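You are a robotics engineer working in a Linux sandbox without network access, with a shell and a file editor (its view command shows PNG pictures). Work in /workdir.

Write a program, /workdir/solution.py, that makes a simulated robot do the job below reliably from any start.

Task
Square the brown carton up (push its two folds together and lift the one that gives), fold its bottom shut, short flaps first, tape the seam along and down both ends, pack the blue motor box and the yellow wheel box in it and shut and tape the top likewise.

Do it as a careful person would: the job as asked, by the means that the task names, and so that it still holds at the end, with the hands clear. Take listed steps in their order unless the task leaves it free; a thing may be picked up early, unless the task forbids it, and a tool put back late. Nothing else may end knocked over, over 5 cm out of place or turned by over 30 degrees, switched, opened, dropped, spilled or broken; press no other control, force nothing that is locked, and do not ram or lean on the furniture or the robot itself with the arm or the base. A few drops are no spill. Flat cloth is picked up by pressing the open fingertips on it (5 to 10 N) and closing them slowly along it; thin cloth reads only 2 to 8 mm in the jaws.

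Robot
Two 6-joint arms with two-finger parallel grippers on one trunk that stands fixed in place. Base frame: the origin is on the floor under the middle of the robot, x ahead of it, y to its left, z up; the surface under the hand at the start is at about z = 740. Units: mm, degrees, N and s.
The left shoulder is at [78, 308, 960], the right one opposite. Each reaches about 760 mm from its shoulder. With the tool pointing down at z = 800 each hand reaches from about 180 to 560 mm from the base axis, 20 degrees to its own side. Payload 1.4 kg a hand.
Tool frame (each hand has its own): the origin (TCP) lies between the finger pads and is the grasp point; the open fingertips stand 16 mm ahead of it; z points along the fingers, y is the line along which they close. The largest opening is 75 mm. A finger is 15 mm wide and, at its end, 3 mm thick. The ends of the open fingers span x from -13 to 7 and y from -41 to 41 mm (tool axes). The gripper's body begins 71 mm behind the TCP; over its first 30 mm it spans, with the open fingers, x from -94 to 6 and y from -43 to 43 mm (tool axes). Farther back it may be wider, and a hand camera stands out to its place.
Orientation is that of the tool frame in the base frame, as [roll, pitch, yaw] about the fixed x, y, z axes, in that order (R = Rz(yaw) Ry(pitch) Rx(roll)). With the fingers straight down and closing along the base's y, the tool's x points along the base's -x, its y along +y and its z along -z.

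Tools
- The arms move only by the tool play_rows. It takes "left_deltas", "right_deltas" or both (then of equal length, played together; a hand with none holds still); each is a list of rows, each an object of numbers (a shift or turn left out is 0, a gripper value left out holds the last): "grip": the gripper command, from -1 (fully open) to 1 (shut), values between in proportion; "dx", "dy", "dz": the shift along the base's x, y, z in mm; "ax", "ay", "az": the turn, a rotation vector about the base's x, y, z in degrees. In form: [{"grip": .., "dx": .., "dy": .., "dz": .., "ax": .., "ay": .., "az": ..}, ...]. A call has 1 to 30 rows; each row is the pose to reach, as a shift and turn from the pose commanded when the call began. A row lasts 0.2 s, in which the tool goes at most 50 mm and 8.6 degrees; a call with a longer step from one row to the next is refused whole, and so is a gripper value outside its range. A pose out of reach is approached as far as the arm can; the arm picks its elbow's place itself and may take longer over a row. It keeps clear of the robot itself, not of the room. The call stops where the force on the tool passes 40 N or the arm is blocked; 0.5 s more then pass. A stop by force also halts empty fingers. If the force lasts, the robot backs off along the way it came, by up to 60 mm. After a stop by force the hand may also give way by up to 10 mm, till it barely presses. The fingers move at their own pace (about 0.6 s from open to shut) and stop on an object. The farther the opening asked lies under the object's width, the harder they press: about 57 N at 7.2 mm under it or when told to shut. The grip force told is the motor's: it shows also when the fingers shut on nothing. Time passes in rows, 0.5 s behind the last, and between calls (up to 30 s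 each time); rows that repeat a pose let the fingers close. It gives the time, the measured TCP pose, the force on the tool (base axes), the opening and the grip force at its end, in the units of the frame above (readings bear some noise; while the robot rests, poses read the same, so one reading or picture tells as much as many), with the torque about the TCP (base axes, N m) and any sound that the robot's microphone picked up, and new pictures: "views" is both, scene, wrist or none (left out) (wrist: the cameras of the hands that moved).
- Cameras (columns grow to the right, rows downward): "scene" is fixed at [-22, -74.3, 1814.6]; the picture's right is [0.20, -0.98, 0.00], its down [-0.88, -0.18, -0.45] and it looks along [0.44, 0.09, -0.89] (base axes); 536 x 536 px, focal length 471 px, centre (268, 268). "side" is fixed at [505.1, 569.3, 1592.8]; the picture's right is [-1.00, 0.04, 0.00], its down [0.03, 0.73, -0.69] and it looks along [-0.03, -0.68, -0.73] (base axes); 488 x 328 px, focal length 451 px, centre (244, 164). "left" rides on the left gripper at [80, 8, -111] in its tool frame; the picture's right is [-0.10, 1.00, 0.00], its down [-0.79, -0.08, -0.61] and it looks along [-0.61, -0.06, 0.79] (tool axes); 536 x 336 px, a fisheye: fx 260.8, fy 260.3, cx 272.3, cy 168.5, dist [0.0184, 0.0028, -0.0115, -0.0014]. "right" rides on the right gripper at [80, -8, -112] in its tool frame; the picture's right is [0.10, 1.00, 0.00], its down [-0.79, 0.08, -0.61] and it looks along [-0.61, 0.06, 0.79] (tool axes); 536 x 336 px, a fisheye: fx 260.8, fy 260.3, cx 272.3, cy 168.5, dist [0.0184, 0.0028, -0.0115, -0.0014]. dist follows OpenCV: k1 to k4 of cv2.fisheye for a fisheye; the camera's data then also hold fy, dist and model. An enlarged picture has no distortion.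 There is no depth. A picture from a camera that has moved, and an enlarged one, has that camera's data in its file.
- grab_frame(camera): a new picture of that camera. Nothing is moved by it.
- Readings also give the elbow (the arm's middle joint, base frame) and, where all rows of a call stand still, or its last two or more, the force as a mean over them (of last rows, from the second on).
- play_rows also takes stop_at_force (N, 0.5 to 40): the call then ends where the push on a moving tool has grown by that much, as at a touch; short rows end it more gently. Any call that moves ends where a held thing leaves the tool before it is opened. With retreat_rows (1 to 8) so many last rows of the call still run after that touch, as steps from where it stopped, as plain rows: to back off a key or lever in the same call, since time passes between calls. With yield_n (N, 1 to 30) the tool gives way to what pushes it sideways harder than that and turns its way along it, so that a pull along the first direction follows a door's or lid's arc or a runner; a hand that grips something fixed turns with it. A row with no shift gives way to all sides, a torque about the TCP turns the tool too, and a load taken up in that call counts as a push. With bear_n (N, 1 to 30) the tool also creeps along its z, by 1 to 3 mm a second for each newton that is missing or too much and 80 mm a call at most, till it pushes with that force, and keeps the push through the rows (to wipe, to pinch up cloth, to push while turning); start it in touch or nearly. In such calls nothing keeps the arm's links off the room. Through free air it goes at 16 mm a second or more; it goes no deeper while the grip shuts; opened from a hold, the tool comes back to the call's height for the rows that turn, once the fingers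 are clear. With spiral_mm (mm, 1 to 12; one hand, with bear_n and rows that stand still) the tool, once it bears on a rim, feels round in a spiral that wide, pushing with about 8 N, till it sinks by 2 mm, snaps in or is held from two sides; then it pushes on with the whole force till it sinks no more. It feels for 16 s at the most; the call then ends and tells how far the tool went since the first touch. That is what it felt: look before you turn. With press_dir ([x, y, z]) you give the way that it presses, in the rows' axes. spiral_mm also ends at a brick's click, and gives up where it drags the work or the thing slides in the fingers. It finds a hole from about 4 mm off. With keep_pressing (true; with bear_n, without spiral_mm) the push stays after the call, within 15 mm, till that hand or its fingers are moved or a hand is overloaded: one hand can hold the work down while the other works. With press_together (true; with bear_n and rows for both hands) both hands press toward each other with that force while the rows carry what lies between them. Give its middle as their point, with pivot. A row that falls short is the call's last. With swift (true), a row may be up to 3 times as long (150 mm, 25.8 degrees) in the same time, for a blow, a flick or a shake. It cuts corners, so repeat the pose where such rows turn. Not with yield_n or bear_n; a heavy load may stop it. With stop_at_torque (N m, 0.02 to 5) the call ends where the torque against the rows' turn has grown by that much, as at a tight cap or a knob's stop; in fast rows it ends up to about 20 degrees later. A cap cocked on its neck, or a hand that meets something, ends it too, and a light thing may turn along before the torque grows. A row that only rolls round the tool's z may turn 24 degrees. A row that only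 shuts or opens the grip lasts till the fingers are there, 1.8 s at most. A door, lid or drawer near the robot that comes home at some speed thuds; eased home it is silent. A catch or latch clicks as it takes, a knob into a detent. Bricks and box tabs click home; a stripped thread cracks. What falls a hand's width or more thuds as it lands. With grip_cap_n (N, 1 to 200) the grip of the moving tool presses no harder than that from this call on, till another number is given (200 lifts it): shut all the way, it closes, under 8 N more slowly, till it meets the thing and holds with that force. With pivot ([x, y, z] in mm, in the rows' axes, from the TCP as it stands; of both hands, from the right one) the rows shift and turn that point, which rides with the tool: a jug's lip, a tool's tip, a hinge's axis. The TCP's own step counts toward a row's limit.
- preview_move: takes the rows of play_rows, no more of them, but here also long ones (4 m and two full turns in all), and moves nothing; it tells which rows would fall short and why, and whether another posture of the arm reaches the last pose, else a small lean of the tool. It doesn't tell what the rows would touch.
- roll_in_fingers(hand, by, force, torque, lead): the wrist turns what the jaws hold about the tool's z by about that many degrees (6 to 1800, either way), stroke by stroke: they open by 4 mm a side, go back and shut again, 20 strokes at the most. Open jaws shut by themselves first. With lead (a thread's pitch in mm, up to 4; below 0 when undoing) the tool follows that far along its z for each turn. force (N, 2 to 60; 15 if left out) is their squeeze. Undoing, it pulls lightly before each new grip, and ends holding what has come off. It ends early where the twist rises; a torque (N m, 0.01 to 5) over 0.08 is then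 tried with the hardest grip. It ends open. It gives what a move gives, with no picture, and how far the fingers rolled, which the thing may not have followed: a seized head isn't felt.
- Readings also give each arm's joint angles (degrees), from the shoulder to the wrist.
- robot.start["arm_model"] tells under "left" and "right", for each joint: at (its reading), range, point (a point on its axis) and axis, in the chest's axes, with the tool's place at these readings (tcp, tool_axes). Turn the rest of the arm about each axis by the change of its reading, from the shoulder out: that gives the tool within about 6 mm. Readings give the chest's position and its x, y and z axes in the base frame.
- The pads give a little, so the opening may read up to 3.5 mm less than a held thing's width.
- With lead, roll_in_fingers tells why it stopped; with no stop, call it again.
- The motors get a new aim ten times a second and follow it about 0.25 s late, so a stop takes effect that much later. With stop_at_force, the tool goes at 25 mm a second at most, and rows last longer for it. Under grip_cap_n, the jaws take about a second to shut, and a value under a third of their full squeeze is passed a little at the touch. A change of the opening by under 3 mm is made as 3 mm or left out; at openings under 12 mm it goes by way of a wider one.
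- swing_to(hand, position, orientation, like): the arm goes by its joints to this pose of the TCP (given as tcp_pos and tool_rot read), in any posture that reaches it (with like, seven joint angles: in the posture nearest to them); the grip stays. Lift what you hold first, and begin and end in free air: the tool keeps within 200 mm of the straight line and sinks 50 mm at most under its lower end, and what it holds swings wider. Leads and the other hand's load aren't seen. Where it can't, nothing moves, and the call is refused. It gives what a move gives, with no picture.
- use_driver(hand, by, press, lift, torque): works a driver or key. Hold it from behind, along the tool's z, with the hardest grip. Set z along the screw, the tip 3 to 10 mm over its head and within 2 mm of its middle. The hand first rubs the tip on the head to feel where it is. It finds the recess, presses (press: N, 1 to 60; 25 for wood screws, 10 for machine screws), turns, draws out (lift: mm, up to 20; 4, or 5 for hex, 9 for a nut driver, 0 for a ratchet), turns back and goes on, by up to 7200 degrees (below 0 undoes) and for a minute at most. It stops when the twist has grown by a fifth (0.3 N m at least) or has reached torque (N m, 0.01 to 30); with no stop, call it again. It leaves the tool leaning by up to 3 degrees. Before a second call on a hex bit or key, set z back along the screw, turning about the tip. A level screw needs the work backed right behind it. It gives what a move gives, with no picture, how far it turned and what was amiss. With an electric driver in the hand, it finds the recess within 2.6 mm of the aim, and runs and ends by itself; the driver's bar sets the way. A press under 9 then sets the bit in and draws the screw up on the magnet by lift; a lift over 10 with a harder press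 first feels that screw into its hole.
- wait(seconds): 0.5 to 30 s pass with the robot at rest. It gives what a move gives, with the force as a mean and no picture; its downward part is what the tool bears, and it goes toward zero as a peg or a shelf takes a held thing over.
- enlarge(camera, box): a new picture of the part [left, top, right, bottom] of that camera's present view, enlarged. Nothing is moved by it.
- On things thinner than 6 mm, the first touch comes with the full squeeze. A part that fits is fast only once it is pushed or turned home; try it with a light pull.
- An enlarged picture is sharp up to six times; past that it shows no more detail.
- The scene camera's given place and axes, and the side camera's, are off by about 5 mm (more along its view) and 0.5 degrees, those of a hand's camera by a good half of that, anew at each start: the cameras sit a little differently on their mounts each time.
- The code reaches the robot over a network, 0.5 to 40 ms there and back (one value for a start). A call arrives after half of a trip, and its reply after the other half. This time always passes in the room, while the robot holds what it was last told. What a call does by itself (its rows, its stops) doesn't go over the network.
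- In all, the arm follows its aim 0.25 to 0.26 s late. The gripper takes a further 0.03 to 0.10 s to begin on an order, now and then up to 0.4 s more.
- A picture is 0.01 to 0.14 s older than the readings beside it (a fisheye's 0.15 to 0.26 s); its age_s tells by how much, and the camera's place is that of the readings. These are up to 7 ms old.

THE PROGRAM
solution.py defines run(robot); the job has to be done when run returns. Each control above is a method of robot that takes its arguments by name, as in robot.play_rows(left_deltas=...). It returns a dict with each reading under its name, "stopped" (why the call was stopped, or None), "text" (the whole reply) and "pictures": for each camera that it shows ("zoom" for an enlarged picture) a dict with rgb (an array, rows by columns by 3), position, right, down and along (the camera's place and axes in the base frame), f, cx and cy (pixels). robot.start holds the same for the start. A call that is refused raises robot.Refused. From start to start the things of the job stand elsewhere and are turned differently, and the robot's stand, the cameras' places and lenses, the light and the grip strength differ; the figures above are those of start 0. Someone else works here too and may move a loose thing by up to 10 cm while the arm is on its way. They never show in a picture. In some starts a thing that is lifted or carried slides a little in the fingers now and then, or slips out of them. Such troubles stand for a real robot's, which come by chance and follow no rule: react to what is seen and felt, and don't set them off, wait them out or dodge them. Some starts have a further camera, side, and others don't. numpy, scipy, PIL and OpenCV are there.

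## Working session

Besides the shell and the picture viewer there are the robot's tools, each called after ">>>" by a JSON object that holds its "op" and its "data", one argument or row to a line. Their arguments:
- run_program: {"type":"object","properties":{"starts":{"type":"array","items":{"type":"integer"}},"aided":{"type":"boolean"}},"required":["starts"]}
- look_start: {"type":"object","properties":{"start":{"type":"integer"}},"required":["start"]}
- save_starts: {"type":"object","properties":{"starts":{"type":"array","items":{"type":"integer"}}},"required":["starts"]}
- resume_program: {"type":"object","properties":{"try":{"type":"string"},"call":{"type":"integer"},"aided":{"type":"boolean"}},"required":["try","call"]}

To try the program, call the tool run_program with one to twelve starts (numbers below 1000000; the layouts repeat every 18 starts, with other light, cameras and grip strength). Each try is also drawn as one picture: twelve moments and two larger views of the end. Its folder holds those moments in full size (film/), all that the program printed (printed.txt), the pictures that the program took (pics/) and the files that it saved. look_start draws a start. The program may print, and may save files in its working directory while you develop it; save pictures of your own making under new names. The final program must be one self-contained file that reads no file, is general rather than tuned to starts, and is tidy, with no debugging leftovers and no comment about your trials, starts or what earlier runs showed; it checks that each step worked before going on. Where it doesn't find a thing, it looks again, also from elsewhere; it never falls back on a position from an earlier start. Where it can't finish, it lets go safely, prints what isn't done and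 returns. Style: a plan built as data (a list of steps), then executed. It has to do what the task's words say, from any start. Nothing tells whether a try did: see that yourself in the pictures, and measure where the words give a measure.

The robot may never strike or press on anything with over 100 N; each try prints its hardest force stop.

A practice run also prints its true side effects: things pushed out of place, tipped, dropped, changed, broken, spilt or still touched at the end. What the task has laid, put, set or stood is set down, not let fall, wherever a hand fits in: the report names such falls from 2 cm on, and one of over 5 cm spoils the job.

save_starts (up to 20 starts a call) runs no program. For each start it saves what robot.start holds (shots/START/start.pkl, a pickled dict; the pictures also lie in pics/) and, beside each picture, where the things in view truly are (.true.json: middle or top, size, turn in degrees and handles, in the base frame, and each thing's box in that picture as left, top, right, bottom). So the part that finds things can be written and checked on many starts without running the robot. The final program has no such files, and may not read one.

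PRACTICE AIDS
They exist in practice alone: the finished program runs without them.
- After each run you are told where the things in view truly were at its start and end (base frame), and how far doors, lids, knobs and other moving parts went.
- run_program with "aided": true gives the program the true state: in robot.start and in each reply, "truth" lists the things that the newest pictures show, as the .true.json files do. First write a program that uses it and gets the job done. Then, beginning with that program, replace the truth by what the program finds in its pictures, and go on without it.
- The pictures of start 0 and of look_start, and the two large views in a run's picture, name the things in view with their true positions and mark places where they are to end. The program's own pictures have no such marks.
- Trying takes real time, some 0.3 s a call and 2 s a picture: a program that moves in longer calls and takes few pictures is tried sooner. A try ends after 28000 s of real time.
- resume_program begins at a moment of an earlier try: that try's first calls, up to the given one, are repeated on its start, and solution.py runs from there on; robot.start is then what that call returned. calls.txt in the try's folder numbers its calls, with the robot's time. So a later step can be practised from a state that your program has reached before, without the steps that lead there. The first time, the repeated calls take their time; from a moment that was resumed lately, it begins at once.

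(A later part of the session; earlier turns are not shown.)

```bash
cd /workdir; cat src/70_job.py | sed -n 1,400p
```

```text
# ---------------------------------------------------------------------------------------------- job

REST = {'left': vec(-6, -4, 106, 78, 90, -6), 'right': vec(-38, 0, 104, 76, 90, -38)}


# What a hand holds: the thing, balls that cover it, the way to set it down again, the way out from there,
# and the jaws' opening for that.
Load = namedtuple('Load', 'thing balls down out opening')


class Body:
    """Knows where the things are, and moves the arms among them."""

    def __init__(self, robot):
        self.hands = Hands(robot)
        self.eyes = Eyes(self.hands)
        self.troubles = Trouble, robot.Refused
        self.bench = self.carton = self.gun = None
        self.maybe = []                                    # what the carton may have become since it was last seen
        self.boxes = {}
        self.loads = {}
        self.rest = dict(REST)
        self.unsure = []
        self.leeway = 3

    def room(self, *without):
        things = [self.bench, self.gun, *self.boxes.values()]
        without += tuple(load.thing for load in self.loads.values())
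        return TRUNK + self.unsure + [solid for thing in things for solid in (thing.bulk() if thing else ())
                                      if not any(thing is other for other in without)]

    def around(self, hand):
        """All that a hand has to keep clear of on its way."""
        return self.room() + self.carton_bulk() + self.arm(OTHER[hand], self.hands.q(OTHER[hand]))

    def carton_bulk(self):
        return [solid for carton in (self.carton, *self.maybe) if carton for solid in carton.bulk()]

    def held(self, hand):
        return self.loads[hand].balls if hand in self.loads else ()

    def arm(self, hand, q):
        return arm_solids(hand, q, self.hands.width(hand), self.held(hand))

    def travel(self, goals, least=0):
        """Brings the hands through free air to their joint angles, one after the other."""
        hands = self.hands
        goals = {hand: q for hand, q in goals.items() if np.abs(q - hands.q(hand)).max() > 0.3}
        room = self.room() + self.carton_bulk()
        options = []
        for order in (list(goals), list(goals)[::-1]):
            q = {hand: hands.q(hand) for hand in SIDE}
            legs = []
            for hand in order:
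                other = self.arm(OTHER[hand], q[OTHER[hand]])
                legs.append((hand, *route(hand, q[hand], goals[hand], room + other, hands.width(hand), self.held(hand))))
                q[hand] = goals[hand]
            options.append((min((clear for _, _, clear in legs), default=99), legs))
            if options[-1][0] > 12 or len(goals) < 2:
                break
        clear, legs = max(options, key=lambda option: option[0])
        if clear < 8: self.log('route', round(clear))  #dev
        if clear < least - self.leeway:
            raise Trouble('no free way for the arm')
        for hand, path, _ in legs:
            hands.follow({hand: path[2::2]}, pace=35)

    def withdraw(self, hands=SIDE):
        self.travel({hand: self.rest[hand] for hand in hands}, least=-60)

    def start(self, strokes):
        """Sets the jaws and goes to the first station of the strokes."""
        self.log('margins', {hand[0]: (round(s.margin), round(s.cost)) for hand, s in strokes.items()})  #dev
        if tightest(strokes) < -self.leeway:
            raise Trouble('the hands cannot reach there')
        for hand, stroke in strokes.items():
            if hand not in self.loads and abs(self.hands.width(hand) - stroke.widths[0]) > 2:
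                self.hands.jaws([hand], stroke.widths[0])
        self.travel({hand: stroke.q[0] for hand, stroke in strokes.items()})

    def play(self, strokes, first, last=None, pace=10, rest=0):
        self.hands.follow({hand: stroke.q[first:last] for hand, stroke in strokes.items()}, pace, rest)

    def act(self, strokes, pace):
        """Plays strokes on from their first station, and sets the jaws as the stations ask."""
        widths = next(iter(strokes.values())).widths
        for width, stations in itertools.groupby(range(1, len(widths)), widths.__getitem__):
            stations = list(stations)
            if width != widths[stations[0] - 1]:
                self.hands.jaws(strokes, width, grip_cap_n=25)
            self.play(strokes, stations[0], stations[-1] + 1, pace, rest=1)

    def set_down(self, hand):
        load = self.loads[hand]
        self.travel({hand: load.down[0]}, least=-60)
        self.hands.follow({hand: load.down[1:]}, 8, rest=1)
        self.hands.jaws([hand], load.opening)
        del self.loads[hand]
        self.hands.follow({hand: load.out}, 15)

    def back_off(self, hand):
        hands = self.hands
        if hand not in self.loads:
            hands.jaws([hand], min(hands.width(hand) + 14, WIDEST))
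        links = chain(hand, hands.q(hand))
        if links.tcp[2] < 1010:
            back = moved(hand, hands.q(hand), -25 * links.R[:, 2])
            hands.follow({hand: [back, moved(hand, back, 50 * UP)]})

    def recover(self):
        """After trouble: backs the hands off, sets down what they hold, and looks where the carton is now."""
        if self.bench is None:
            return
        self.loads = {hand: load for hand, load in self.loads.items() if self.hands.width(hand) > 8}
        order = sorted(SIDE, key=lambda hand: hand in self.loads)
        moves = [(self.hands.relax, SIDE), *((self.back_off, hand) for hand in order), (self.withdraw, order[:1])]
        for move, detail in moves:
            with contextlib.suppress(*self.troubles):
                move(detail)
        for hand in list(self.loads):
            self.set_down(hand)
        self.withdraw()
        if self.gun:
            self.inspect()

    def look(self, *names):
        self.hands.wait(0.5)
        return self.eyes.look(*names)

    def peep(self, hand, points, facing=UP):
        """A picture of some points, taken by a hand from a posture that suits."""
        self.travel({hand: viewpoint(hand, self.rest[hand], self.around(hand), points, facing)})
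        return self.look(hand)

    def find(self, name, thing, pictures):
        """Finds a thing anywhere on the table: in the given pictures, or else in new ones, patch by patch."""
        turns = range(-80, 81, 16) if thing.paint == 'card' else range(0, 360 if thing.paint == 'red' else 180, 20)
        patches = [block(self.bench.at(along), self.bench.yaw, 260, 450, 0) for along in (-470, 470, -240, 240, 0)]
        for attempt in range(9):
            match = seek(pictures, self.bench, thing._replace(yaw=self.bench.yaw), turns)
            self.said('seek ' + name, match)  #dev
            if match.good:
                return match.thing._replace(yaw=wrap(match.thing.yaw, 360))
            if match.likely and attempt % 2 == 0:
                points = np.vstack(match.thing.parts())
            elif patches:
                points = outline([patches.pop(0)])
            else:
                break
            hand = min(SIDE, key=lambda hand: radius(hand, points.mean(0)) + 1000 * (hand in self.loads))
            pictures = pictures + self.peep(hand, points)
            self.withdraw([hand])
        raise Trouble(f'the {name} is nowhere to be seen')

    def spot(self, name, thing, hand):
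        """Looks from a hand for a small thing near its last place, and all over the table if it is not there."""
        turns = range(-40, 41, 20) if thing.paint == 'red' else range(-90, 90, 30)
        match = locate(self.look(hand), thing, turns=turns, bench=self.bench)
        self.said(name, match)  #dev
        return match.thing if match.good else self.find(name, thing, self.look('scene', *SIDE))

    def inspect(self):
        """Looks at the carton from three sides, and all over the table if it is not near its last place."""
        self.withdraw()
        self.pictures = self.look('scene', *SIDE)
        guesses = [self.carton, *self.maybe]
        match = choose(self.pictures, guesses)
        if not match.good:
            match = choose(self.pictures, [seek(self.pictures, self.bench, guess, range(-75, 76, 15)).thing for guess in guesses])
        self.said('carton', match)  #dev
        if not match.good:
            raise Trouble('the carton does not look as it should')
        self.carton, self.maybe = match.thing, []
        return self.carton

    def approach(self, plan):
        """Goes to the start of the strokes that plan gives, and makes sure that the carton is still there."""
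        for _ in range(4):
            known = self.carton
            strokes = plan()
            self.start(strokes)
            self.said('still', locate(self.look('scene', *SIDE), known), quiet=True)  #dev
            if same_place(locate(self.look('scene', *SIDE), known).thing, known):
                return strokes
            if same_place(self.inspect(), known):
                self.start(strokes)
                return strokes
        raise Trouble('the carton does not stay where it is')


class Job(Body):
    # ---- getting ready

    def find_table(self):
        """Raises the arms, one after the other, till the scene camera sees the leaflet on the table."""
        hands = self.hands
        for hand in ('right', 'left'):
            q = hands.q(hand)
            raised = vec(q[0], -15, 95, 78, 90, q[5])
            aside = vec(-38, -15, 95, 78, 90, -38) if hand == 'right' else raised
            hands.follow({hand: [*np.linspace(q, raised, 4)[1:], *np.linspace(raised, aside, 5)[1:]]}, 35, rest=2)
            scene, left, right = self.look('scene', *SIDE)
            board, likeness = find_board(scene)
            if likeness > 0.2:
                self.bench = find_bench([(scene, 1), (left, 0.5), (right, 0.5)], board)
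                self.unsure = [block(self.bench.at(), self.bench.yaw, 1300, 700, 130)]
                return
        raise Trouble('the table with the leaflet is nowhere to be seen')

    def calibrate(self):
        """Shows the leaflet to both hands from many sides, and works out the errors of joints and cameras."""
        hands, eyes = self.hands, self.eyes
        for count in (9, 10, 11):
            self.withdraw(['left'])
            self.travel({'right': vec(-38, -15, 95, 78, 90, -38)}, least=-60)
            shots = [eyes.shoot('scene')]
            scene = eyes.develop(*shots[0])
            board = find_board(scene)[0]
            self.bench = self.bench._replace(board=board)
            zoom = eyes.zoom(scene, board.spot(vec(-215, 215, -215, 215), vec(-5, -5, 310, 310)))
            master = Print(zoom, board, (np.abs(Print.RIGHT) < 205) & (np.abs(Print.HEIGHT - 150) < 145))
            sightings = []
            for hand in SIDE:
                for q in varied_views(hand, hands.q(hand), self.around(hand), board, count):
                    with contextlib.suppress(Trouble):
                        self.travel({hand: q}, least=18)
                        hands.wait(1)
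                        shots.append(eyes.shoot(hand))
                        pixels = master.follow(Print(eyes.develop(*shots[-1]), board))
                        if pixels:
                            sightings.append(Sighting(hand, shots[-1][2][hand][0], shots[-1][1], *pixels))
                self.withdraw([hand])
            self.log('sightings', [sum(s.hand == hand for s in sightings) for hand in SIDE])  #dev
            if min(sum(sighting.hand == hand for sighting in sightings) for hand in SIDE) >= 6:
                found = adjust(board, zoom.camera, sightings)
                self.log('miss %.2f' % found.miss, *(np.round(v, 1).tolist() for v in (found.scene, *found.offsets.values())))  #dev
                if found.miss < 0.9:
                    OFFSETS.update(found.offsets)
                    eyes.askew, eyes.seats = found.scene, found.seats
                    self.pictures = [eyes.develop(*shot) for shot in shots]
                    return
        raise Trouble("the hands' pictures of the leaflet do not agree")

    def survey(self):
        """Finds the things, and settles where the work is to be done."""
        board = find_board(self.pictures[0])[0]
        self.bench = find_bench([(picture, 0.2 if k else 1) for k, picture in enumerate(self.pictures)], board)
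        self.withdraw()
        pictures = self.look('scene', *SIDE) + self.pictures[1:]
        self.carton = self.find('carton', Sleeve(0 * UP, 0, 2), pictures)
        self.boxes = {name: self.find(name, box, pictures) for name, box in BOXES.items()}
        self.gun, self.gun_home = self.find('tape gun', Gun(0 * UP, 0), pictures), None
        self.unsure = []
        room = TRUNK + self.bench.bulk()
        self.work, self.tape_yaw, self.hold = work_place(room, self.bench)
        standing = squarely(self.work, 'bottom').bulk()
        busy = [block(self.work + UP * TABLE, yaw, 520, 400, 700) for yaw in (45, 135)]
        self.rest = {hand: viewpoint(hand, REST[hand], room + busy, corners(standing[0]), stay=0.06) for hand in SIDE}
        self.choose_packer(room)
        staying = [box for name, box in self.boxes.items() if self.packable(name)]
        self.opening = opening_place(self.room(*self.boxes.values()), self.bench, self.work, self.carton, staying)
        self.log('W', self.work[:2], round(self.tape_yaw), self.hold[0], 'O', self.opening.centre[:2], round(self.opening.yaw), self.packer, self.upright.centre[:2])  #dev

    def choose_packer(self, room):
        """Takes the hand that has the boxes nearer, if there is room on the table for them on its side."""
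        spots = free_spots(room + self.gun.bulk(), self.bench)

        def cost(hand):
            needed = work_patches(self.work, squarely(packing_place(room, self.bench, self.work, hand), 'top'))
            return np.sort(waiting_cost(room, self.bench, needed, hand, spots))[25] \
                + 0.03 * sum(radius(hand, box.centre) for box in self.boxes.values())

        self.log('packer', [round(cost(hand)) for hand in SIDE])  #dev
        self.packer = min(SIDE, key=cost)
        self.upright = squarely(packing_place(room, self.bench, self.work, self.packer), 'top')
        self.packings = {name: packing_grips(room, self.upright, self.packer, box, k == 0)
                         for k, (name, box) in enumerate(self.boxes.items())}

    def needed(self):
        """The patches of table that the work still takes."""
        patches = work_patches(self.work, self.upright)
        if isinstance(self.carton, Sleeve):
            parked = gun_place(self.room(self.gun, *self.boxes.values()), self.bench, self.work, self.gun, self.hold)
            patches += [elbow_room(self.opening)] + [solid for pose in between(self.carton, self.opening)
                                                     + between(self.gun, parked) for solid in pose.bulk()]
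        return patches

    def packable(self, name):
        box = self.boxes[name]
        return best_packing(self.room(box), box, self.packings[name]) is not None

    def clear_boxes(self):
        """Moves the boxes, nearest first, till each is out of the way and can be packed from where it is."""
        needed = self.needed()
        for name in sorted(self.boxes, key=lambda name: radius(self.packer, self.boxes[name].centre)):
            for moves in range(5):
                if self.packable(name) and not in_the_way(self.boxes[name], needed):
                    break
                if moves == 4:
                    raise Trouble(f'found no good place for the {name}')
                self.hop(name, needed)

    def hop(self, name, needed):
        def plan(box):
            return best_hop(self.room(box), self.bench, self.carton, box, needed, self.packer, self.packings[name])

        _, grip, goal = self.take_box(name, plan)
        self.log('hop', name, tuple(grip), goal.centre[:2], round(goal.yaw))  #dev
        lay = grasp_stroke(self.room(), goal, grip).q
        self.loads[grip.hand] = self.loads[grip.hand]._replace(down=lay[:1:-1], out=lay[1::-1])
        self.set_down(grip.hand)
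        self.boxes[name] = self.spot(name, goal, grip.hand)
        self.withdraw([grip.hand])

    def take_box(self, name, plan):
        """Picks a box up by the plan that is made for it; its second part is the hold."""
        for _ in range(6):
            box = self.boxes[name]
            chosen = plan(box)
            if chosen is None:
                self.nudge(name)
                continue
            grip = chosen[1]
            self.withdraw([OTHER[grip.hand]])
            self.start({grip.hand: grasp_stroke(self.room(box), box, grip)})
            self.boxes[name] = seen = self.spot(name, box, grip.hand)
            if same_place(seen, box, 25, 12):
                break
        else:
            raise Trouble(f'the {name} cannot be grasped')
        grasp = {grip.hand: grasp_stroke(self.room(seen), seen, grip)}
        self.play(grasp, 0, 3, rest=1)
        self.hands.jaws([grip.hand], 0, grip_cap_n=25)
        if abs(self.hands.width(grip.hand) - seen.lengths[1]) > 12:
            raise Trouble(f'the {name} is not between the fingers')
        q = grasp[grip.hand].q
        self.loads[grip.hand] = Load(seen, grip.load(seen), q[:1:-1], q[1::-1], WIDEST)
        self.play(grasp, 3)
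        self.st('lifted', [grip.hand])  #dev
        self.check_hold(grip.hand, name, 35)
        return chosen

    def check_hold(self, hand, name, least):
        if self.hands.width(hand) < least:
            raise Trouble(f'the {name} slipped out of the fingers')

    def nudge(self, name):
        """Turns a box that lies too far and too much across for the jaws."""
        def plan(hand):
            return nudge_stroke(self.room(self.boxes[name]), self.boxes[name], hand)

        hand = min(SIDE, key=lambda hand: plan(hand)[0].cost)
        self.withdraw([OTHER[hand]])
        self.start({hand: plan(hand)[0]})
        self.boxes[name] = self.spot(name, self.boxes[name], hand)
        stroke, turned = plan(hand)
        self.log('nudge', name, hand, turned.centre[:2], round(turned.yaw))  #dev
        self.start({hand: stroke})
        self.play({hand: stroke}, 1, pace=6)
        self.boxes[name] = self.spot(name, turned, hand)

    # ---- from the flat carton to a standing one

    def slide(self):
        """Slides the flat carton to where both hands reach its folds."""
        hands = self.hands
        for moves in range(6):
            if same_place(self.inspect(), self.opening, 22 + 4 * moves, 4 + moves):
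                return
            strokes = self.approach(lambda: slide_strokes(self.room(), self.bench, self.carton, self.opening))
            self.carton, self.maybe = self.opening, [self.carton]
            self.play(strokes, 1, 2)
            last = len(next(iter(strokes.values())).q) - 2
            trims = {hand: 0 * UP for hand in strokes}
            for k in [2, *range(2, last + 1), last, last]:
                hands.follow({hand: moved(hand, s.q[k], trims[hand]) for hand, s in strokes.items()}, 8, rest=2)
                behind = {hand: (s.at[k] - hands.place(hand, s.point)) * FLAT for hand, s in strokes.items()}
                trims = {hand: trims[hand] + 0.7 * behind[hand] + 0.7 * (hands.lag(hand)[2] - 4.5) * UP for hand in strokes}
                self.st('slide %s' % [round(size(b)) for b in behind.values()], strokes)  #dev
                if max(map(size, behind.values())) > 25:
                    break
            hands.relax(strokes)
            hands.follow({hand: moved(hand, hands.q(hand), 50 * UP) for hand in strokes})
        raise Trouble('the flat carton does not slide')

    def square_up(self):
        """Pushes the two folds together, lifts the right one and carries it over till the carton stays square."""
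        for height, force in ((9.7, 22), (8.5, 23), (11, 23), (7.5, 24), (12.5, 24)):
            if abs(self.carton.angle - 90) < 15:
                return
            if self.carton.angle < 5:
                self.slide()
            strokes = self.approach(lambda: {'left': anvil_stroke(self.room(), self.carton, force),
                                             'right': raise_stroke(self.room(), self.carton, force)})
            self.maybe = [self.carton._replace(angle=90)]
            self.play(strokes, 1, 4, pace=6, rest=2)
            lift = strokes['right'] if self.carton.angle > 5 else self.break_open(strokes, height)
            if lift:
                self.carry_over(strokes['left'], lift)
            else:
```

```bash
cd /workdir; cat src/70_job.py | sed -n 400,740p
```

```text
            else:
                self.hands.relax(SIDE)
                self.play(strokes, 0, 1)
            self.inspect()
        if abs(self.carton.angle - 90) >= 15:
            raise Trouble('the carton does not stay square')

    def break_open(self, strokes, height):
        """Feels for the right fold at a height over the table, and pushes and lifts it against the left hand.
        Gives the right hand's stroke as it fits the fold, or None if it missed that."""
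        hands, along = self.hands, self.carton.along
        anvil, lift = strokes['left'], strokes['right']
        self.st('table')  #dev
        wanted = hands.place('right', PAD_EDGE)[2] + height
        trim = 0 * UP
        for _ in range(16):
            hands.follow({'right': moved('right', lift.q[4], trim)}, 6, rest=2)
            tip = hands.place('right', PAD_EDGE)
            if -dot(hands.lag('right'), along) > 10:
                break
            trim = trim + 5 * along + 0.8 * (wanted - tip[2]) * UP
        else:
            return None
        self.log('h %.1f after %d' % (tip[2] - wanted + height, _))  #dev
        lift = lift._replace(q=moved('right', lift.q, along * dot(tip - lift.at[5], along) + UP * (wanted - TABLE - 11)))
        hands.follow({'left': anvil.q[4:8], 'right': lift.q[5:9]}, 6, rest=2)
        self.log('span', round(dot(hands.place('left', anvil.point) - hands.place('right', PAD_EDGE), along), 1)); self.st('push'); self.peek(force=True)  #dev
        return lift

    def carry_over(self, anvil, lift):
        """The right hand takes the raised fold round its arc, yields where it presses too hard on the wall,
        and holds it there till the creases have set."""
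        hands, along = self.hands, self.carton.along
        angles = [angle for angle, _, _ in RAISING if angle >= self.carton.angle]
        arc = lift.q[-3 - len(angles):-3]
        hands.follow({'left': anvil.q[8], 'right': arc[0]}, 8)
        relief = 0.0
        for angle, q in zip(angles[1:], arc[1:]):
            hands.follow({'right': moved('right', q, relief * UP)}, 8, rest=1)
            relief += max(dot(hands.lag('right'), mix(-along, UP, angle)) - 4, 0)
            if angle == 102:
                hands.follow({'left': anvil.q[9:]})
        self.st('over relief %.0f' % relief); self.peek()  #dev
        hands.wait(10)
        hands.follow({'right': moved('right', lift.q[-3:], relief * UP)}, 12)
        self.carton, self.maybe = self.carton._replace(angle=92), []

    def swing(self, plan, goal):
        """Pinches the carton between two finger tips and lifts it, so that it swings round."""
        strokes = self.approach(lambda: plan(self.room(), self.carton, goal))
        self.carton, self.maybe = goal, [self.carton]
        self.play(strokes, 1, 4, pace=6, rest=2)
        self.st('pinched')  #dev
        self.play(strokes, 4, 7, pace=7, rest=4)
        self.st('hanging'); self.peek(force=True)  #dev
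        self.play(strokes, 7, -2, pace=6, rest=2)
        self.play(strokes, -2)
        if self.inspect().end != goal.end:
            raise Trouble('the carton did not swing round')

    def stand_up(self):
        if isinstance(self.carton, Sleeve):
            self.square_up()
            goal = squarely(self.work, 'bottom')
            if tightest(stand_strokes(self.room(), self.carton, goal)) < 1:
                self.bring(self.opening, 35, 3)
            self.swing(stand_strokes, goal)

    def turn_over(self):
        if self.carton.end == 'bottom':
            self.bring(squarely(self.work, 'bottom'), 30)
            self.swing(flip_strokes, self.upright)

    def bring(self, pose, within, degrees=5):
        """Shifts the opened carton to within some distance of a pose, turns it to that, and squares it."""
        for moves in range(8):
            here = self.carton
            goal = here._replace(centre=pose.centre, yaw=pose.yaw)
            if same_place(here, goal, within + 2 * moves, degrees + moves / 2) and here.gaping * abs(here.skew) < 7 + moves:
                return
            ways = [(couple_strokes, here._replace(yaw=goal.yaw)), (carry_strokes, goal)]
            if size(here.centre - goal.centre) >= within + 2 * moves:
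                ways = [(carry_strokes, goal._replace(yaw=square_yaw(goal.centre))), (shove_strokes, shoved(here, goal)[1]),
                        (couple_strokes, here._replace(yaw=square_yaw(here.centre)))]
            ways = [(flap_strokes, goal)] * here.gaping + [way for way in ways if not same_place(here, way[1])]
            plan, goal = next((way for way in ways if tightest(way[0](self.room(), here, way[1])) > 3 - self.leeway), ways[0])
            self.log(plan.__name__)  #dev
            strokes = self.approach(lambda: plan(self.room(), self.carton, goal))
            self.carton, self.maybe = goal, [self.carton]
            self.act(strokes, 7)
            self.inspect()
        raise Trouble('the carton does not come to its place')

    # ---- flaps and tape

    def fold_short(self):
        self.bring(squarely(self.work, self.carton.end), 18)
        strokes = self.approach(lambda: short_strokes(self.room(), self.carton))
        self.play(strokes, 1, len(SHORT_FOLD), pace=8)
        self.st('short'); self.peek()  #dev
        self.hands.wait(10)
        self.play(strokes, len(SHORT_FOLD), pace=15)
        self.carton = self.carton._replace(short=80, skew=0)
        self.check_flaps('short', 55 if self.carton.end == 'top' else 75)

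    def check_flaps(self, kind, least):
        self.inspect()
        angles = flap_angles(views_of(self.pictures, self.carton, 60, self.bench), self.carton, kind)
        self.log(kind, angles.tolist())  #dev
        if angles[:, 1].min() < least:
            self.carton = self.carton._replace(**{kind: angles.mean()})
            raise Trouble(f'the {kind} flaps do not stay down')

    def fold_long(self):
        self.bring(self.carton._replace(centre=self.work, yaw=self.tape_yaw), 18, 3.5)
        folded = len(LONG_FOLD)
        if self.carton.end == 'bottom':
            strokes = self.approach(lambda: {hand: long_stroke(self.room(), self.carton, hand) for hand in SIDE})
            self.play(strokes, 1, folded - 1, pace=8)
        else:
            strokes = self.approach(lambda: {'left': hold_stroke(self.room(), self.carton),
                                             'right': long_stroke(self.room(), self.carton, 'right', 80)})
            hold = strokes['left'].q
            self.hands.follow({'left': hold[1:4]}, 8)
            self.hands.follow({'left': hold[4:], 'right': strokes['right'].q[1:folded]}, 6)
            self.st('right long'); self.peek()  #dev
            self.hands.follow({'left': hold[2::-1]}, 15)
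            strokes['left'] = long_stroke(self.room(), self.carton, 'left', 60)
            self.start({'left': strokes['left']})
            self.play({'left': strokes['left']}, 1, folded - 1, pace=6)
        self.st('long'); self.peek()  #dev
        self.hands.wait(10)
        self.play(strokes, folded, pace=15)
        self.carton = self.carton._replace(short=90, long=53)
        self.check_flaps('long', 40)

    def look_at_gun(self, plan):
        """Goes to the start of the stroke that plan gives for the gun, and plans it anew for what the hand sees."""
        for _ in range(3):
            self.start({'right': plan()})
            before, self.gun = self.gun, self.spot('tape gun', self.gun, 'right')
            if same_place(self.gun, before, 25, 10):
                self.gun_home = self.gun_home or self.gun
                return {'right': plan()}
        raise Trouble('the tape gun does not stay where it is')

    def drag_gun(self, goal):
        """Drags the gun to a place by the boss of its roll, in stages if the wrist cannot turn so far."""
        def stage():
            return next((pose for pose in between(self.gun, goal)[:0:-1]
                         if drag_stroke(self.room(self.gun), self.gun, pose).margin > 0), goal)

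        for _ in range(4):
            drag = self.look_at_gun(lambda: drag_stroke(self.room(self.gun), self.gun, stage()))
            reached = stage()
            self.play(drag, 0, 3, pace=8, rest=1)
            self.grip_gun('boss', BOSS_WIDTH)
            self.st('boss', ['right'])  #dev
            self.play(drag, 3, -1, pace=8, rest=1)
            self.hands.jaws(['right'], 50)
            self.play(drag, -1, pace=15)
            self.gun = self.spot('tape gun', reached, 'right')
            if same_place(self.gun, goal, 25, 12):
                return
        raise Trouble('the tape gun does not come along')

    def grip_gun(self, part, width):
        self.hands.jaws(['right'], 0, grip_cap_n=200)
        if abs(self.hands.width('right') - width) > 6:
            raise Trouble(f"the tape gun's {part} is not between the fingers")

    def take_gun(self):
        if gun_stroke(self.room(self.gun), self.gun, self.hold).margin < 8:
            self.drag_gun(gun_place(self.room(self.gun), self.bench, self.work, self.gun, self.hold))
        free = self.look_at_gun(lambda: gun_stroke(self.room(self.gun), self.gun, self.hold))['right'].q
        held = gun_stroke(self.room(self.gun), self.gun, self.hold, True).q
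        self.hands.follow({'right': free}, rest=1)
        self.grip_gun('handle', GUN_WIDTH)
        self.loads['right'] = Load(self.gun, self.hold.load, [*held, free[2]], free[1::-1], 45)
        self.eyes.look('right')  #dev
        self.hands.follow({'right': held[1::-1]}, 12)
        self.st('gun', ['right']); self.look('right')  #dev
        self.check_hold('right', 'tape gun', 12)

    def tape(self):
        if not self.taped():
            self.carton = self.carton._replace(long=53)
            self.draw_tape()
            if not self.taped():
                raise Trouble('the tape does not lie all along the seam and down both ends')

    def draw_tape(self):
        """The left hand holds the long flaps down while the right one draws the gun over the seam."""
        hands = self.hands
        self.take_gun()
        shut = self.carton._replace(long=90)
        tape = {'right': tape_stroke(self.room(), shut, self.hold)}
        straddle, beside = ({'left': stroke} for stroke in steady_strokes(self.room(), shut, self.hold, tape['right']))
        self.log('beside margin', round(beside['left'].margin))  #dev
        self.start(straddle)
        self.play(straddle, 1, 4, pace=8)
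        self.carton = shut
        self.st('steady'); self.peek()  #dev
        self.start(tape)
        hands.heard = ''
        self.play(tape, 1, 4, pace=6, rest=2)
        self.st('far wall'); self.eyes.look('right'); self.peek()  #dev
        self.play(tape, 4, len(TAPE_FAR), pace=6)
        self.st('lid'); self.peek()  #dev
        self.play(straddle, 4)
        hands.jaws(['left'], 0)
        self.play(beside, 0, 3)
        self.st('beside'); self.peek()  #dev
        self.play(tape, len(TAPE_FAR), -len(TAPE_CUT), pace=6)
        self.st('near wall'); self.peek()  #dev
        for _ in range(3):
            self.play(tape, -len(TAPE_CUT), -3, pace=6)
            if 'snap' in hands.heard:
                break
        self.play(tape, -3, -1, pace=6)
        self.st('cut %d' % _); self.peek(); hands.heard = ''  #dev
        self.play(beside, 3)
        self.withdraw(['left'])
        self.play(tape, -1)
        self.eyes.look('right')  #dev
        self.set_down('right')
        self.gun = self.spot('tape gun', self.gun, 'right')
        self.check_flaps('long', 80)

    def taped(self):
        """Looks for the tape along the seam and, from either side, down the end walls."""
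        carton, pictures = self.carton, list(self.pictures)
        if carton.long < 80:
            return False
        spots = [carton.lid + s * carton.along for s in range(-105, 106, 30)]
        for hand, end in SIDE.items():
            edge = carton.lid + end * (HALF_LONG + CARD) * carton.along
            spots += [edge - drop * UP for drop in (20, 32)]
            pictures += self.peep(hand, outline([block(edge - 30 * UP, carton.yaw, 1, 100, 0)]), end * carton.along)
            self.withdraw([hand])
        self.log('tape', self.r.n, np.round(tape_contrast(pictures, carton, np.array(spots)) * 100))  #dev
        return tape_contrast(pictures, carton, np.array(spots)).min() > 0.1

    def pack(self, name):
        if not self.holds(self.boxes[name]):
            self.put_in(name)
        del self.boxes[name]
        self.inspect()

    def holds(self, box):
        return distance(box.at(0, 0, 20), self.carton.bulk()) < -15

    def put_in(self, name):
        first = len(self.boxes) == len(BOXES)
        self.bring(self.upright, 18)

        def plan(box):
            room = self.room(box)
            return best_packing(room + self.carton.bulk(), box, packing_grips(room, self.carton, self.packer, box, first))

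        width = self.boxes[name].lengths[1]
        _, grip, _, stroke = self.take_box(name, plan)
        self.log('pack', name, tuple(grip))  #dev
        pack = {grip.hand: stroke}
        self.start(pack)
        self.check_hold(grip.hand, name, 35)
        self.play(pack, 1, 6)
        self.st('down', [grip.hand])  #dev
        self.hands.jaws([grip.hand], width + 10)
        del self.loads[grip.hand]
        if first:
            self.play(pack, 6, 7)
            self.hands.jaws([grip.hand], 0)
        self.play(pack, 6 + first)
        inside = BOXES[name]._replace(centre=self.carton.at(14, 55 if first else -14, 8 - TABLE), yaw=self.carton.yaw)
        match = locate(self.look(grip.hand), inside)
        self.said('in ' + name, match)  #dev
        if not (match.likely and self.holds(match.thing)):
            raise Trouble(f'the {name} is not to be seen in the carton')

    def return_gun(self):
        self.drag_gun(self.gun_home)
        self.withdraw()

    def perform(self, title, step, *details):
        """Does a step of the plan and tells whether it is done. After trouble it tries again, and then
        takes more of the margin that the strokes are planned with."""
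        for attempt, self.leeway in enumerate(LEEWAYS):
            try:
                if attempt:
                    self.recover()
                step(self, *details)
                return True
            except self.troubles as trouble:
                print(f'Could not {title}: {trouble}.')
                self.troubled(trouble)  #dev
        with contextlib.suppress(*self.troubles):
            self.recover()
        return False


LEEWAYS = 3, 6, 9, 12, 14
PLAN = [
    ('find the table', Job.find_table),
    ('calibrate the arms and cameras', Job.calibrate),
    ('find the things', Job.survey),
    ('clear the work place', Job.clear_boxes),
    ('bring the flat carton within reach', Job.slide),
    ('square the carton up', Job.square_up),
    ('stand it with its bottom up', Job.stand_up),
    ('fold the short bottom flaps', Job.fold_short),
    ('fold the long bottom flaps', Job.fold_long),
    ('tape the bottom', Job.tape),
    ('turn the carton over', Job.turn_over),
    ('pack the blue motor box', Job.pack, 'blue motor box'),
    ('pack the yellow wheel box', Job.pack, 'yellow wheel box'),
    ('fold the short top flaps', Job.fold_short),
    ('fold the long top flaps', Job.fold_long),
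    ('tape the top', Job.tape),
    ('put the tape gun back', Job.return_gun),
]


def run(robot):
    job = Job(robot)
    for k, step in enumerate(PLAN):
        if not job.perform(*step):
            print('Not done: ' + '; '.join(title for title, *_ in PLAN[k:]) + '.')
            return
    print('The carton is packed, shut and taped.')
```

```bash
cd /workdir; cat src/20_arm.py src/30_plan.py src/40_hands.py
```

```text
# ---------------------------------------------------------------------------------------- arm model

SIDE = {'left': 1.0, 'right': -1.0}
OTHER = {'left': 'right', 'right': 'left'}
MOUNT = {hand: vec(60, 300 * side, 960) for hand, side in SIDE.items()}
LOWEST, HIGHEST = vec(-148, -88, 22, -88, 2, -118), vec(173, 118, 175, 88, 178, 118)
OFFSETS = {}                                               # true joint angles less the read ones
SHOULDER, UPPER_ARM, FOREARM, CRANK, WRIST = 20.0, 264.0, 252.2, 13.76, 74.0
TOOL = vec(44.5, 0, 166.1)
STIFFNESS = vec(245, 240, 135, 17, 15, 10) * 1000 * D2R    # N mm for each degree
WIDEST = 75.0
TIP = vec(2, 0, 12)                                        # middle of the shut fingers' end
EYE = vec(80, 0, -111)                                     # the hand's camera
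TRUNK = [block(vec(25, 0, 865), 0, 270, 840, 64), block(vec(-60, 0, 1350), 0, 90, 90, 1000)] \
    + [block(mount - UP * 20, 0, 110, 110, 130) for mount in MOUNT.values()]

# The hand as balls (x, y, z, radius) in the tool frame; a finger's y counts from its pad.
FINGER = np.array([(x, y, z, r) for xs, y, z, r in (
    ((2, -8), 3, -6, 5), ((2, -12, -26), 4, -22, 6), ((0, -21, -42), 9, -41, 10),
    ((-5, -30, -55, -78), 15, -61, 15)) for x in xs], float)
PALM = np.array([(x, y, -83, 14) for x in (-7, -32, -57, -81) for y in (-31, 0, 31)] + [
    (-44.5, 0, -112, 31), (-44.5, 0, -140, 32),
    (10, 0, -115, 13), (35, 0, -117, 13), (60, 0, -120, 13), (87, 0, -123, 19)], float)
# The arm as balls: after which joint, how far towards the next one, radius.
LIMBS = ((1, 0.6, 45), (1, 1.0, 52), (2, 0.25, 42), (2, 0.5, 42), (2, 0.75, 42), (2, 1.0, 45),
         (3, 0.5, 42), (4, 0.0, 35), (4, 0.5, 34), (4, 1.0, 36))

Chain = namedtuple('Chain', 'tcp R origins axes')


def chain(hand, q):
    """Tool pose, joint origins and joint axes for joint angles."""
    side = SIDE[hand]
    q = np.moveaxis(np.asarray(q, float), -1, 0)
    out = heading(-side * q[0])
    across = np.cross(UP, out)
    pitch = q[1] + q[2] + q[3]
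    shoulder = MOUNT[hand] + SHOULDER * out
    elbow = shoulder + UPPER_ARM * mix(UP, out, q[1])
    wrist = elbow + FOREARM * mix(UP, out, q[1] + q[2] - CRANK)
    hub = wrist + WRIST * mix(UP, out, pitch)
    under = mix(UP, out, pitch + 90)
    z = mix(mix(UP, out, pitch), across, side * (q[4] - 90))
    x = mix(under, np.cross(z, under), -side * q[5])
    R = np.stack([x, np.cross(z, x), z], -1)
    motor = hub - 72 * under
    return Chain(hub + R @ TOOL, R, np.stack([MOUNT[hand] + 0 * out, shoulder, elbow, wrist, motor, hub], -2),
                 np.stack([-side * UP + 0 * out, across, across, across, -side * under, -side * z], -2))


def joints(hand, tcp, R):
    """Joint angles for a tool pose, and how much farther the arm could stretch."""
    side = SIDE[hand]
    hub = tcp - R @ TOOL - MOUNT[hand]
    out = unit(hub * FLAT)
    x, z = R[..., 0], R[..., 2]
    pitch = atan2(dot(z, out), z[..., 2]) % 360
    ahead = dot(hub, out) - SHOULDER - WRIST * sin(pitch)
    above = hub[..., 2] - WRIST * cos(pitch)
    span = np.hypot(ahead, above)
    bend = np.arccos(np.clip((span ** 2 - UPPER_ARM ** 2 - FOREARM ** 2) / (2 * UPPER_ARM * FOREARM), -1, 1)) / D2R
    lift = atan2(ahead, above) - atan2(FOREARM * sin(bend), UPPER_ARM + FOREARM * cos(bend))
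    swing = np.arcsin(np.clip(dot(z, np.cross(UP, out)), -1, 1)) / D2R
    under = mix(UP, out, pitch + 90)
    roll = atan2(dot(np.cross(under, x), z), dot(under, x))
    q = np.stack([-side * bearing(hub), lift, bend + CRANK, pitch - lift - bend - CRANK,
                  90 + side * swing, -side * roll], -1)
    return q, UPPER_ARM + FOREARM - span


def give(links, at, force):
    """How far the soft joints must be told beyond their angles to push with a force at a point."""
    return dot(np.cross(links.axes, at[..., None, :] - links.origins), force[..., None, :]) / STIFFNESS


def slack(hand, q):
    return np.minimum(q - OFFSETS[hand] - LOWEST, HIGHEST - q + OFFSETS[hand]).min(-1)


def hull(links, width, load=()):
    """Centres and radii of balls that cover the hand, what it holds and the arm."""
    fingers = [(FINGER + vec(0, width / 2, 0, 0)) * vec(1, sign, 1, 1) for sign in (1, -1)]
    balls = np.vstack(fingers + [PALM, np.reshape(load, (-1, 4))])
    centres = links.tcp[..., None, :] + balls[:, :3] @ np.swapaxes(links.R, -1, -2)
    o = links.origins
    limbs = np.stack([o[..., k, :] * (1 - u) + o[..., k + 1, :] * u for k, u, _ in LIMBS], -2)
    return np.concatenate([centres, limbs], -2), np.append(balls[:, 3], [r for _, _, r in LIMBS])


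def arm_solids(hand, q, width=WIDEST, load=()):
    """An arm, with what it holds, as an obstacle for the other one."""
    links = chain(hand, q)
    parts = [Solid(links.tcp + links.R @ vec(*centre), links.R, vec(*half)) for centre, half in (
        ((-10, 0, -8), (20, width / 2 + 10, 24)), ((-42, 0, -62), (52, max(45, width / 2 + 30), 32)),
        ((-44, 0, -135), (32, 32, 45)), ((50, 0, -120), (55, 20, 20)))]
    for k in (1, 2, 3, 4):
        a, b = links.origins[k:k + 2]
        parts.append(Solid((a + b) / 2, axes(b - a, links.axes[3]), vec(38, 38, size(b - a) / 2 + 32)))
    return parts + [Solid(links.origins[2], parts[5].axes, vec(50, 50, 50))] \
        + [Solid(links.tcp + links.R @ ball[:3], links.R, 0.8 * ball[[3, 3, 3]]) for ball in load]


def arm_parts(hand, q, width):
    """An arm as it hides things in a picture."""
    links = chain(hand, q)
    finger = (FINGER[:, None, :3] + (FINGER[:, None, 3:] + 1) * np.vstack([np.eye(3), -np.eye(3)])).reshape(-1, 3)
    finger = np.vstack([finger, [(x, y, 17) for x in (-5, 8) for y in (-1, 4)]]) + vec(0, width / 2, 0)
    rail = corners(block(vec(-44, 0, -84), 0, 108, 96, 32))
    return [links.tcp + part @ links.R.T for part in (finger, finger * vec(1, -1, 1), rail)] \
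        + [corners(solid._replace(half=solid.half + 8)) for solid in arm_solids(hand, q, width)[2:]]


def moved(hand, q, by):
    """Joint angles for the same tool pose, shifted."""
    links = chain(hand, q)
    return joints(hand, links.tcp + by, links.R)[0]


# ---------------------------------------------------------------------------------- motion planning

# One station of a stroke: where the working point of the hand is, the tool's usual orientation there,
# the force with which it pushes, the jaws' opening, the shape that the work has by then, the share
# of the stroke's freedom to lean that applies there, and how far the leaning tool is spun about its z.
Station = namedtuple('Station', 'at R push width solids loose spin', defaults=(0 * UP, 0.0, (), 1.0, 0.0))
Stroke = namedtuple('Stroke', 'q at point widths margin cost')


def over(value, limit):
    return np.maximum(value - limit, 0) ** 2


def shortfall(margin, wanted):
    return over(wanted, margin) + 12 * over(0, margin)


def aim(hand, stations, room, point=TIP, lean=(0, 0, 0), drift=1.0, loath=0.002, load=(), weight=None, rounds=10):
    """Joint commands for a stroke. The tool may depart from its usual orientation by up to lean about
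    its own axes, so as to keep within the joints' ranges and clear of the room; drift is how much
    that departure may change along the stroke. Weight is (tool point, N) of what the hand carries."""
    at, usual, push = (np.array([station[k] for station in stations], float) for k in range(3))
    along = np.linspace(-1, 1, len(stations))[:, None] * drift
    lean = vec(*lean) * vec(*(station.loose for station in stations))[:, None]
    spin = vec(*(station.spin for station in stations))[:, None]

    def rate(choice):
        away = choice[:, None, :3] + choice[:, None, 3:] * along
        tilt = away[..., :2] / np.maximum(size(away[..., :2]), 1)[..., None]
        away = np.concatenate([tilt, np.clip(away[..., 2:], -1, 1)], -1) * lean
        R = usual @ turn(away * FLAT) @ turn((away + spin) * UP)
        q, stretch = joints(hand, at - R @ point, R)
        links = chain(hand, q)
        told = q + give(links, at, push)
        if weight:
            told = told + give(links, links.tcp + links.R @ weight[0], UP * weight[1])
        free = np.minimum(np.minimum(slack(hand, q), slack(hand, told)), 0.6 * stretch)
        far, near = [], []
        for k, station in enumerate(stations):
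            centres, radii = hull(Chain(*(part[:, k] for part in links)), station.width, load)
            above = centres[..., 2] - radii - TABLE + 24 * (radii < 11)
            far.append(np.minimum(distance(centres, room) - radii, above + 8).min(-1))
            near.append((distance(centres, station.solids) - radii).min(-1))
        far, near = np.stack(far, 1), np.stack(near, 1)
        cost = (shortfall(free, 12) + 0.5 * shortfall(0.6 * stretch, 12) + shortfall(far / 2, 12)
                + shortfall(near, 12) + loath * dot(away * vec(1, 1, 0.4), away)).mean(1) \
            + 0.002 * (np.diff(q, axis=1) ** 2).sum((1, 2))
        return told, np.minimum(free, np.minimum(far, near + 3)).min(1), cost

    choice = np.zeros(6)
    if lean.any():
        choice = search(lambda c: rate(c)[2], choice, vec(0.6, 0.6, 0.5, 0.2, 0.2, 0.15), rounds)
    told, margin, cost = rate(choice[None])
    return Stroke(told[0], at, point, [station.width for station in stations], margin[0], cost[0])


def apart(strokes):
    """The least clearance between the arms while they play their strokes in step."""
    left, right = strokes['left'], strokes['right']
    balls = [hull(chain('left', q), width) for q, width in zip(left.q, left.widths)]
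    return min((distance(centres, arm_solids('right', q, width)) - radii).min()
               for (centres, radii), q, width in zip(balls, right.q, right.widths))


def route(hand, start, goal, room, width, load=()):
    """A curve in joint space through free air, and its least clearance away from its ends."""
    t = np.linspace(0, 1, 31)[:, None]
    wanted = np.minimum(45, 8 + 300 * np.minimum(t, 1 - t))[:, 0]

    def rate(bulge):
        q = start + (goal - start) * t + 3 * t * (1 - t) * ((1 - t) * bulge[:, None, :6] + t * bulge[:, None, 6:])
        centres, radii = hull(chain(hand, q), width, load)
        clear = (np.minimum(distance(centres, room), centres[..., 2] - TABLE) - radii).min(-1)
        travel = size(np.diff(centres[:, :, 0], axis=1)).sum(1)
        cost = (shortfall(clear, wanted) + 10 * shortfall(slack(hand, q), 6)).mean(1) \
            + 0.01 * travel + 0.001 * dot(bulge, bulge)
        return q, clear, cost

    bulge = np.zeros(12)
    if (rate(bulge[None])[1][0] < 0.8 * wanted).any():
        raised = [np.tile(vec(0, -25, 5, 0, 0, 0) * k, 2) for k in range(3)]
        bulge = search(lambda b: rate(b)[2], raised, 20, rounds=9, crowd=70, shrink=0.78)
    q, clear, _ = rate(bulge[None])
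    return q[0], clear[0, 3:-3].min()


def framing(links, points):
    """How many degrees points lie, on the mean, outside the band of a hand's picture that its fingers leave free."""
    x, y, z = np.moveaxis((points - links.tcp[:, None]) @ links.R - EYE, -1, 0)
    return np.sqrt(over(np.abs(atan2(y, np.hypot(x, z))), 48) + over(np.abs(atan2(-x, z) - 16), 14)).mean(-1)


def clearance(hand, q, room):
    centres, radii = hull(chain(hand, q), WIDEST)
    return (np.minimum(distance(centres, room), centres[..., 2] - TABLE) - radii).min(-1)


def viewpoint(hand, usual, room, points, facing=UP, stay=0.02):
    """A posture near the usual one from which a hand's camera sees some points of a surface."""
    def cost(q):
        links = chain(hand, q)
        way = links.tcp + links.R @ EYE - points.mean(0)
        return 3 * framing(links, points) + shortfall(clearance(hand, q, room) / 3, 18) + shortfall(slack(hand, q), 10) \
            + 300 * over(0.5, dot(unit(way), facing)) + 0.002 * over(260, size(way)) \
            + stay * size(links.tcp - chain(hand, usual).tcp) + 0.06 * size(q - usual)

    return search(cost, usual, vec(25, 20, 20, 30, 30, 60), rounds=14, crowd=150, shrink=0.8)


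def varied_views(hand, start, room, board, count):
    """Postures, as unlike each other as can be, from which a hand's camera sees the leaflet."""
    q = np.random.default_rng(count).uniform(vec(-40, -40, 40, -70, 20, -100), vec(90, 70, 160, 78, 160, 100), (80000, 6))
    links = chain(hand, q)
    way = links.tcp + links.R @ EYE - board.spot(*vec(0, 150))
    q = q[(size(way) > 260) & (size(way) < 650) & (dot(unit(way), board.normal) > 0.45) & (links.tcp[:, 2] < 1120)
          & (links.R[:, 2, 2] < 0) & (dot(links.R @ vec(-0.28, 0, 0.96), -unit(way)) > 0.7)]
    q = q[np.argsort(framing(chain(hand, q), board.spot(vec(-150, 150, -150, 150), vec(70, 70, 230, 230))))[:1500]]
    q = q[clearance(hand, q, room) > 45][:300]
    chosen, gaps = [], np.full(len(q), np.inf)
    for _ in range(min(count, len(q))):
        chosen.append(q[gaps.argmax()])
        gaps = np.minimum(gaps, size((q - chosen[-1]) * vec(1.5, 1.5, 1, 1, 1, 0.6)))
    tour = [start]
    while chosen:
        tour.append(chosen.pop(np.argmin(size(chosen - tour[-1]))))
    return tour[1:]


# -------------------------------------------------------------------------------------------- hands

class Trouble(Exception):
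    """A step did not go as it should."""


class Hands:
    """Plays joint paths as rows, and keeps the readings and the commanded poses. These two are the motors'
    own; the methods take and give true angles and places."""

    def __init__(self, robot):
        self.robot = robot
        self.read = dict(robot.start)
        self.told = {hand: self.reading(hand) for hand in SIDE}
        self.heard = ''
        OFFSETS.update({hand: np.zeros(6) for hand in SIDE})

    def reading(self, hand):
        return (np.array(self.read[hand + '_tcp_pos'], float),
                Rotation.from_euler('xyz', self.read[hand + '_tool_rot'], degrees=True).as_matrix())

    def angles(self, hand):
        """Where the joints are."""
        return joints(hand, *self.reading(hand))[0] + OFFSETS[hand]

    def q(self, hand):
        """Where the joints are told to be."""
        return joints(hand, *self.told[hand])[0] + OFFSETS[hand]

    def place(self, hand, point):
        links = chain(hand, self.angles(hand))
        return links.tcp + links.R @ point

    def lag(self, hand):
        return self.reading(hand)[0] - self.told[hand][0]

    def width(self, hand):
        return self.read[hand + '_width']

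    def note(self, reply):
        self.read.update(reply)
        self.heard += ''.join(line for line in reply['text'].split('\n') if line.startswith('heard'))

    def wait(self, seconds):
        self.note(self.robot.wait(seconds=seconds))

    def send(self, rows, grip=None, **options):
        """Plays lists of tool poses, one pose a row."""
        for first in range(0, len(next(iter(rows.values()))), 30):
            call = {}
            for hand, poses in rows.items():
                tcp, R = self.told[hand]
                call[hand + '_deltas'] = [
                    dict(zip(('dx', 'dy', 'dz', 'ax', 'ay', 'az'), map(float, [*(p - tcp), *turn_between(R, Q)])),
                         **({} if grip is None else {'grip': float(grip)})) for p, Q in poses[first:first + 30]]
            reply = self.robot.play_rows(**call, **options)
            self.note(reply)
            if reply['stopped'] or 'out of reach' in reply['text']:
                print('   STOP', reply['stopped'], [l[:200] for l in reply['text'].split('\n') if 'reach' in l or 'measured' in l])  #dev
                for hand in SIDE if 'measured one' in reply['text'] else rows:
                    self.told[hand] = self.reading(hand)
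                raise Trouble(reply['stopped'] or 'a pose was out of reach')
            for hand, poses in rows.items():
                self.told[hand] = poses[first:first + 30][-1]

    def follow(self, paths, pace=10, rest=0):
        """Moves the hands in step through lists of joint angles, by at most pace mm a row."""
        goals = {hand: chain(hand, np.clip(np.reshape(path, (-1, 6)) - OFFSETS[hand], LOWEST + 0.5, HIGHEST - 0.5))
                 for hand, path in paths.items()}
        rows = {hand: [self.told[hand]] for hand in paths}
        for k in range(len(next(iter(goals.values())).tcp)):
            legs = {hand: (*rows[hand][-1], goal.tcp[k] - rows[hand][-1][0],
                           turn_between(rows[hand][-1][1], goal.R[k])) for hand, goal in goals.items()}
            count = math.ceil(max(max(size(shift) / pace, size(twist) / min(7, 2 + pace / 4), 1e-3)
                                  for _, _, shift, twist in legs.values()))
            for hand, (p, R, shift, twist) in legs.items():
                rows[hand] += [(p + shift * i / count, turn(twist * i / count) @ R) for i in range(1, count + 1)]
        self.send({hand: poses[1:] + poses[-1:] * rest for hand, poses in rows.items()})

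    def relax(self, hands):
        """Takes the push off hands, where they are."""
        self.follow({hand: self.angles(hand) for hand in hands}, 20, rest=1)

    def jaws(self, hands, width, **options):
        self.send({hand: [self.told[hand]] * 4 for hand in hands}, 1 - 2 * width / WIDEST, **options)
```

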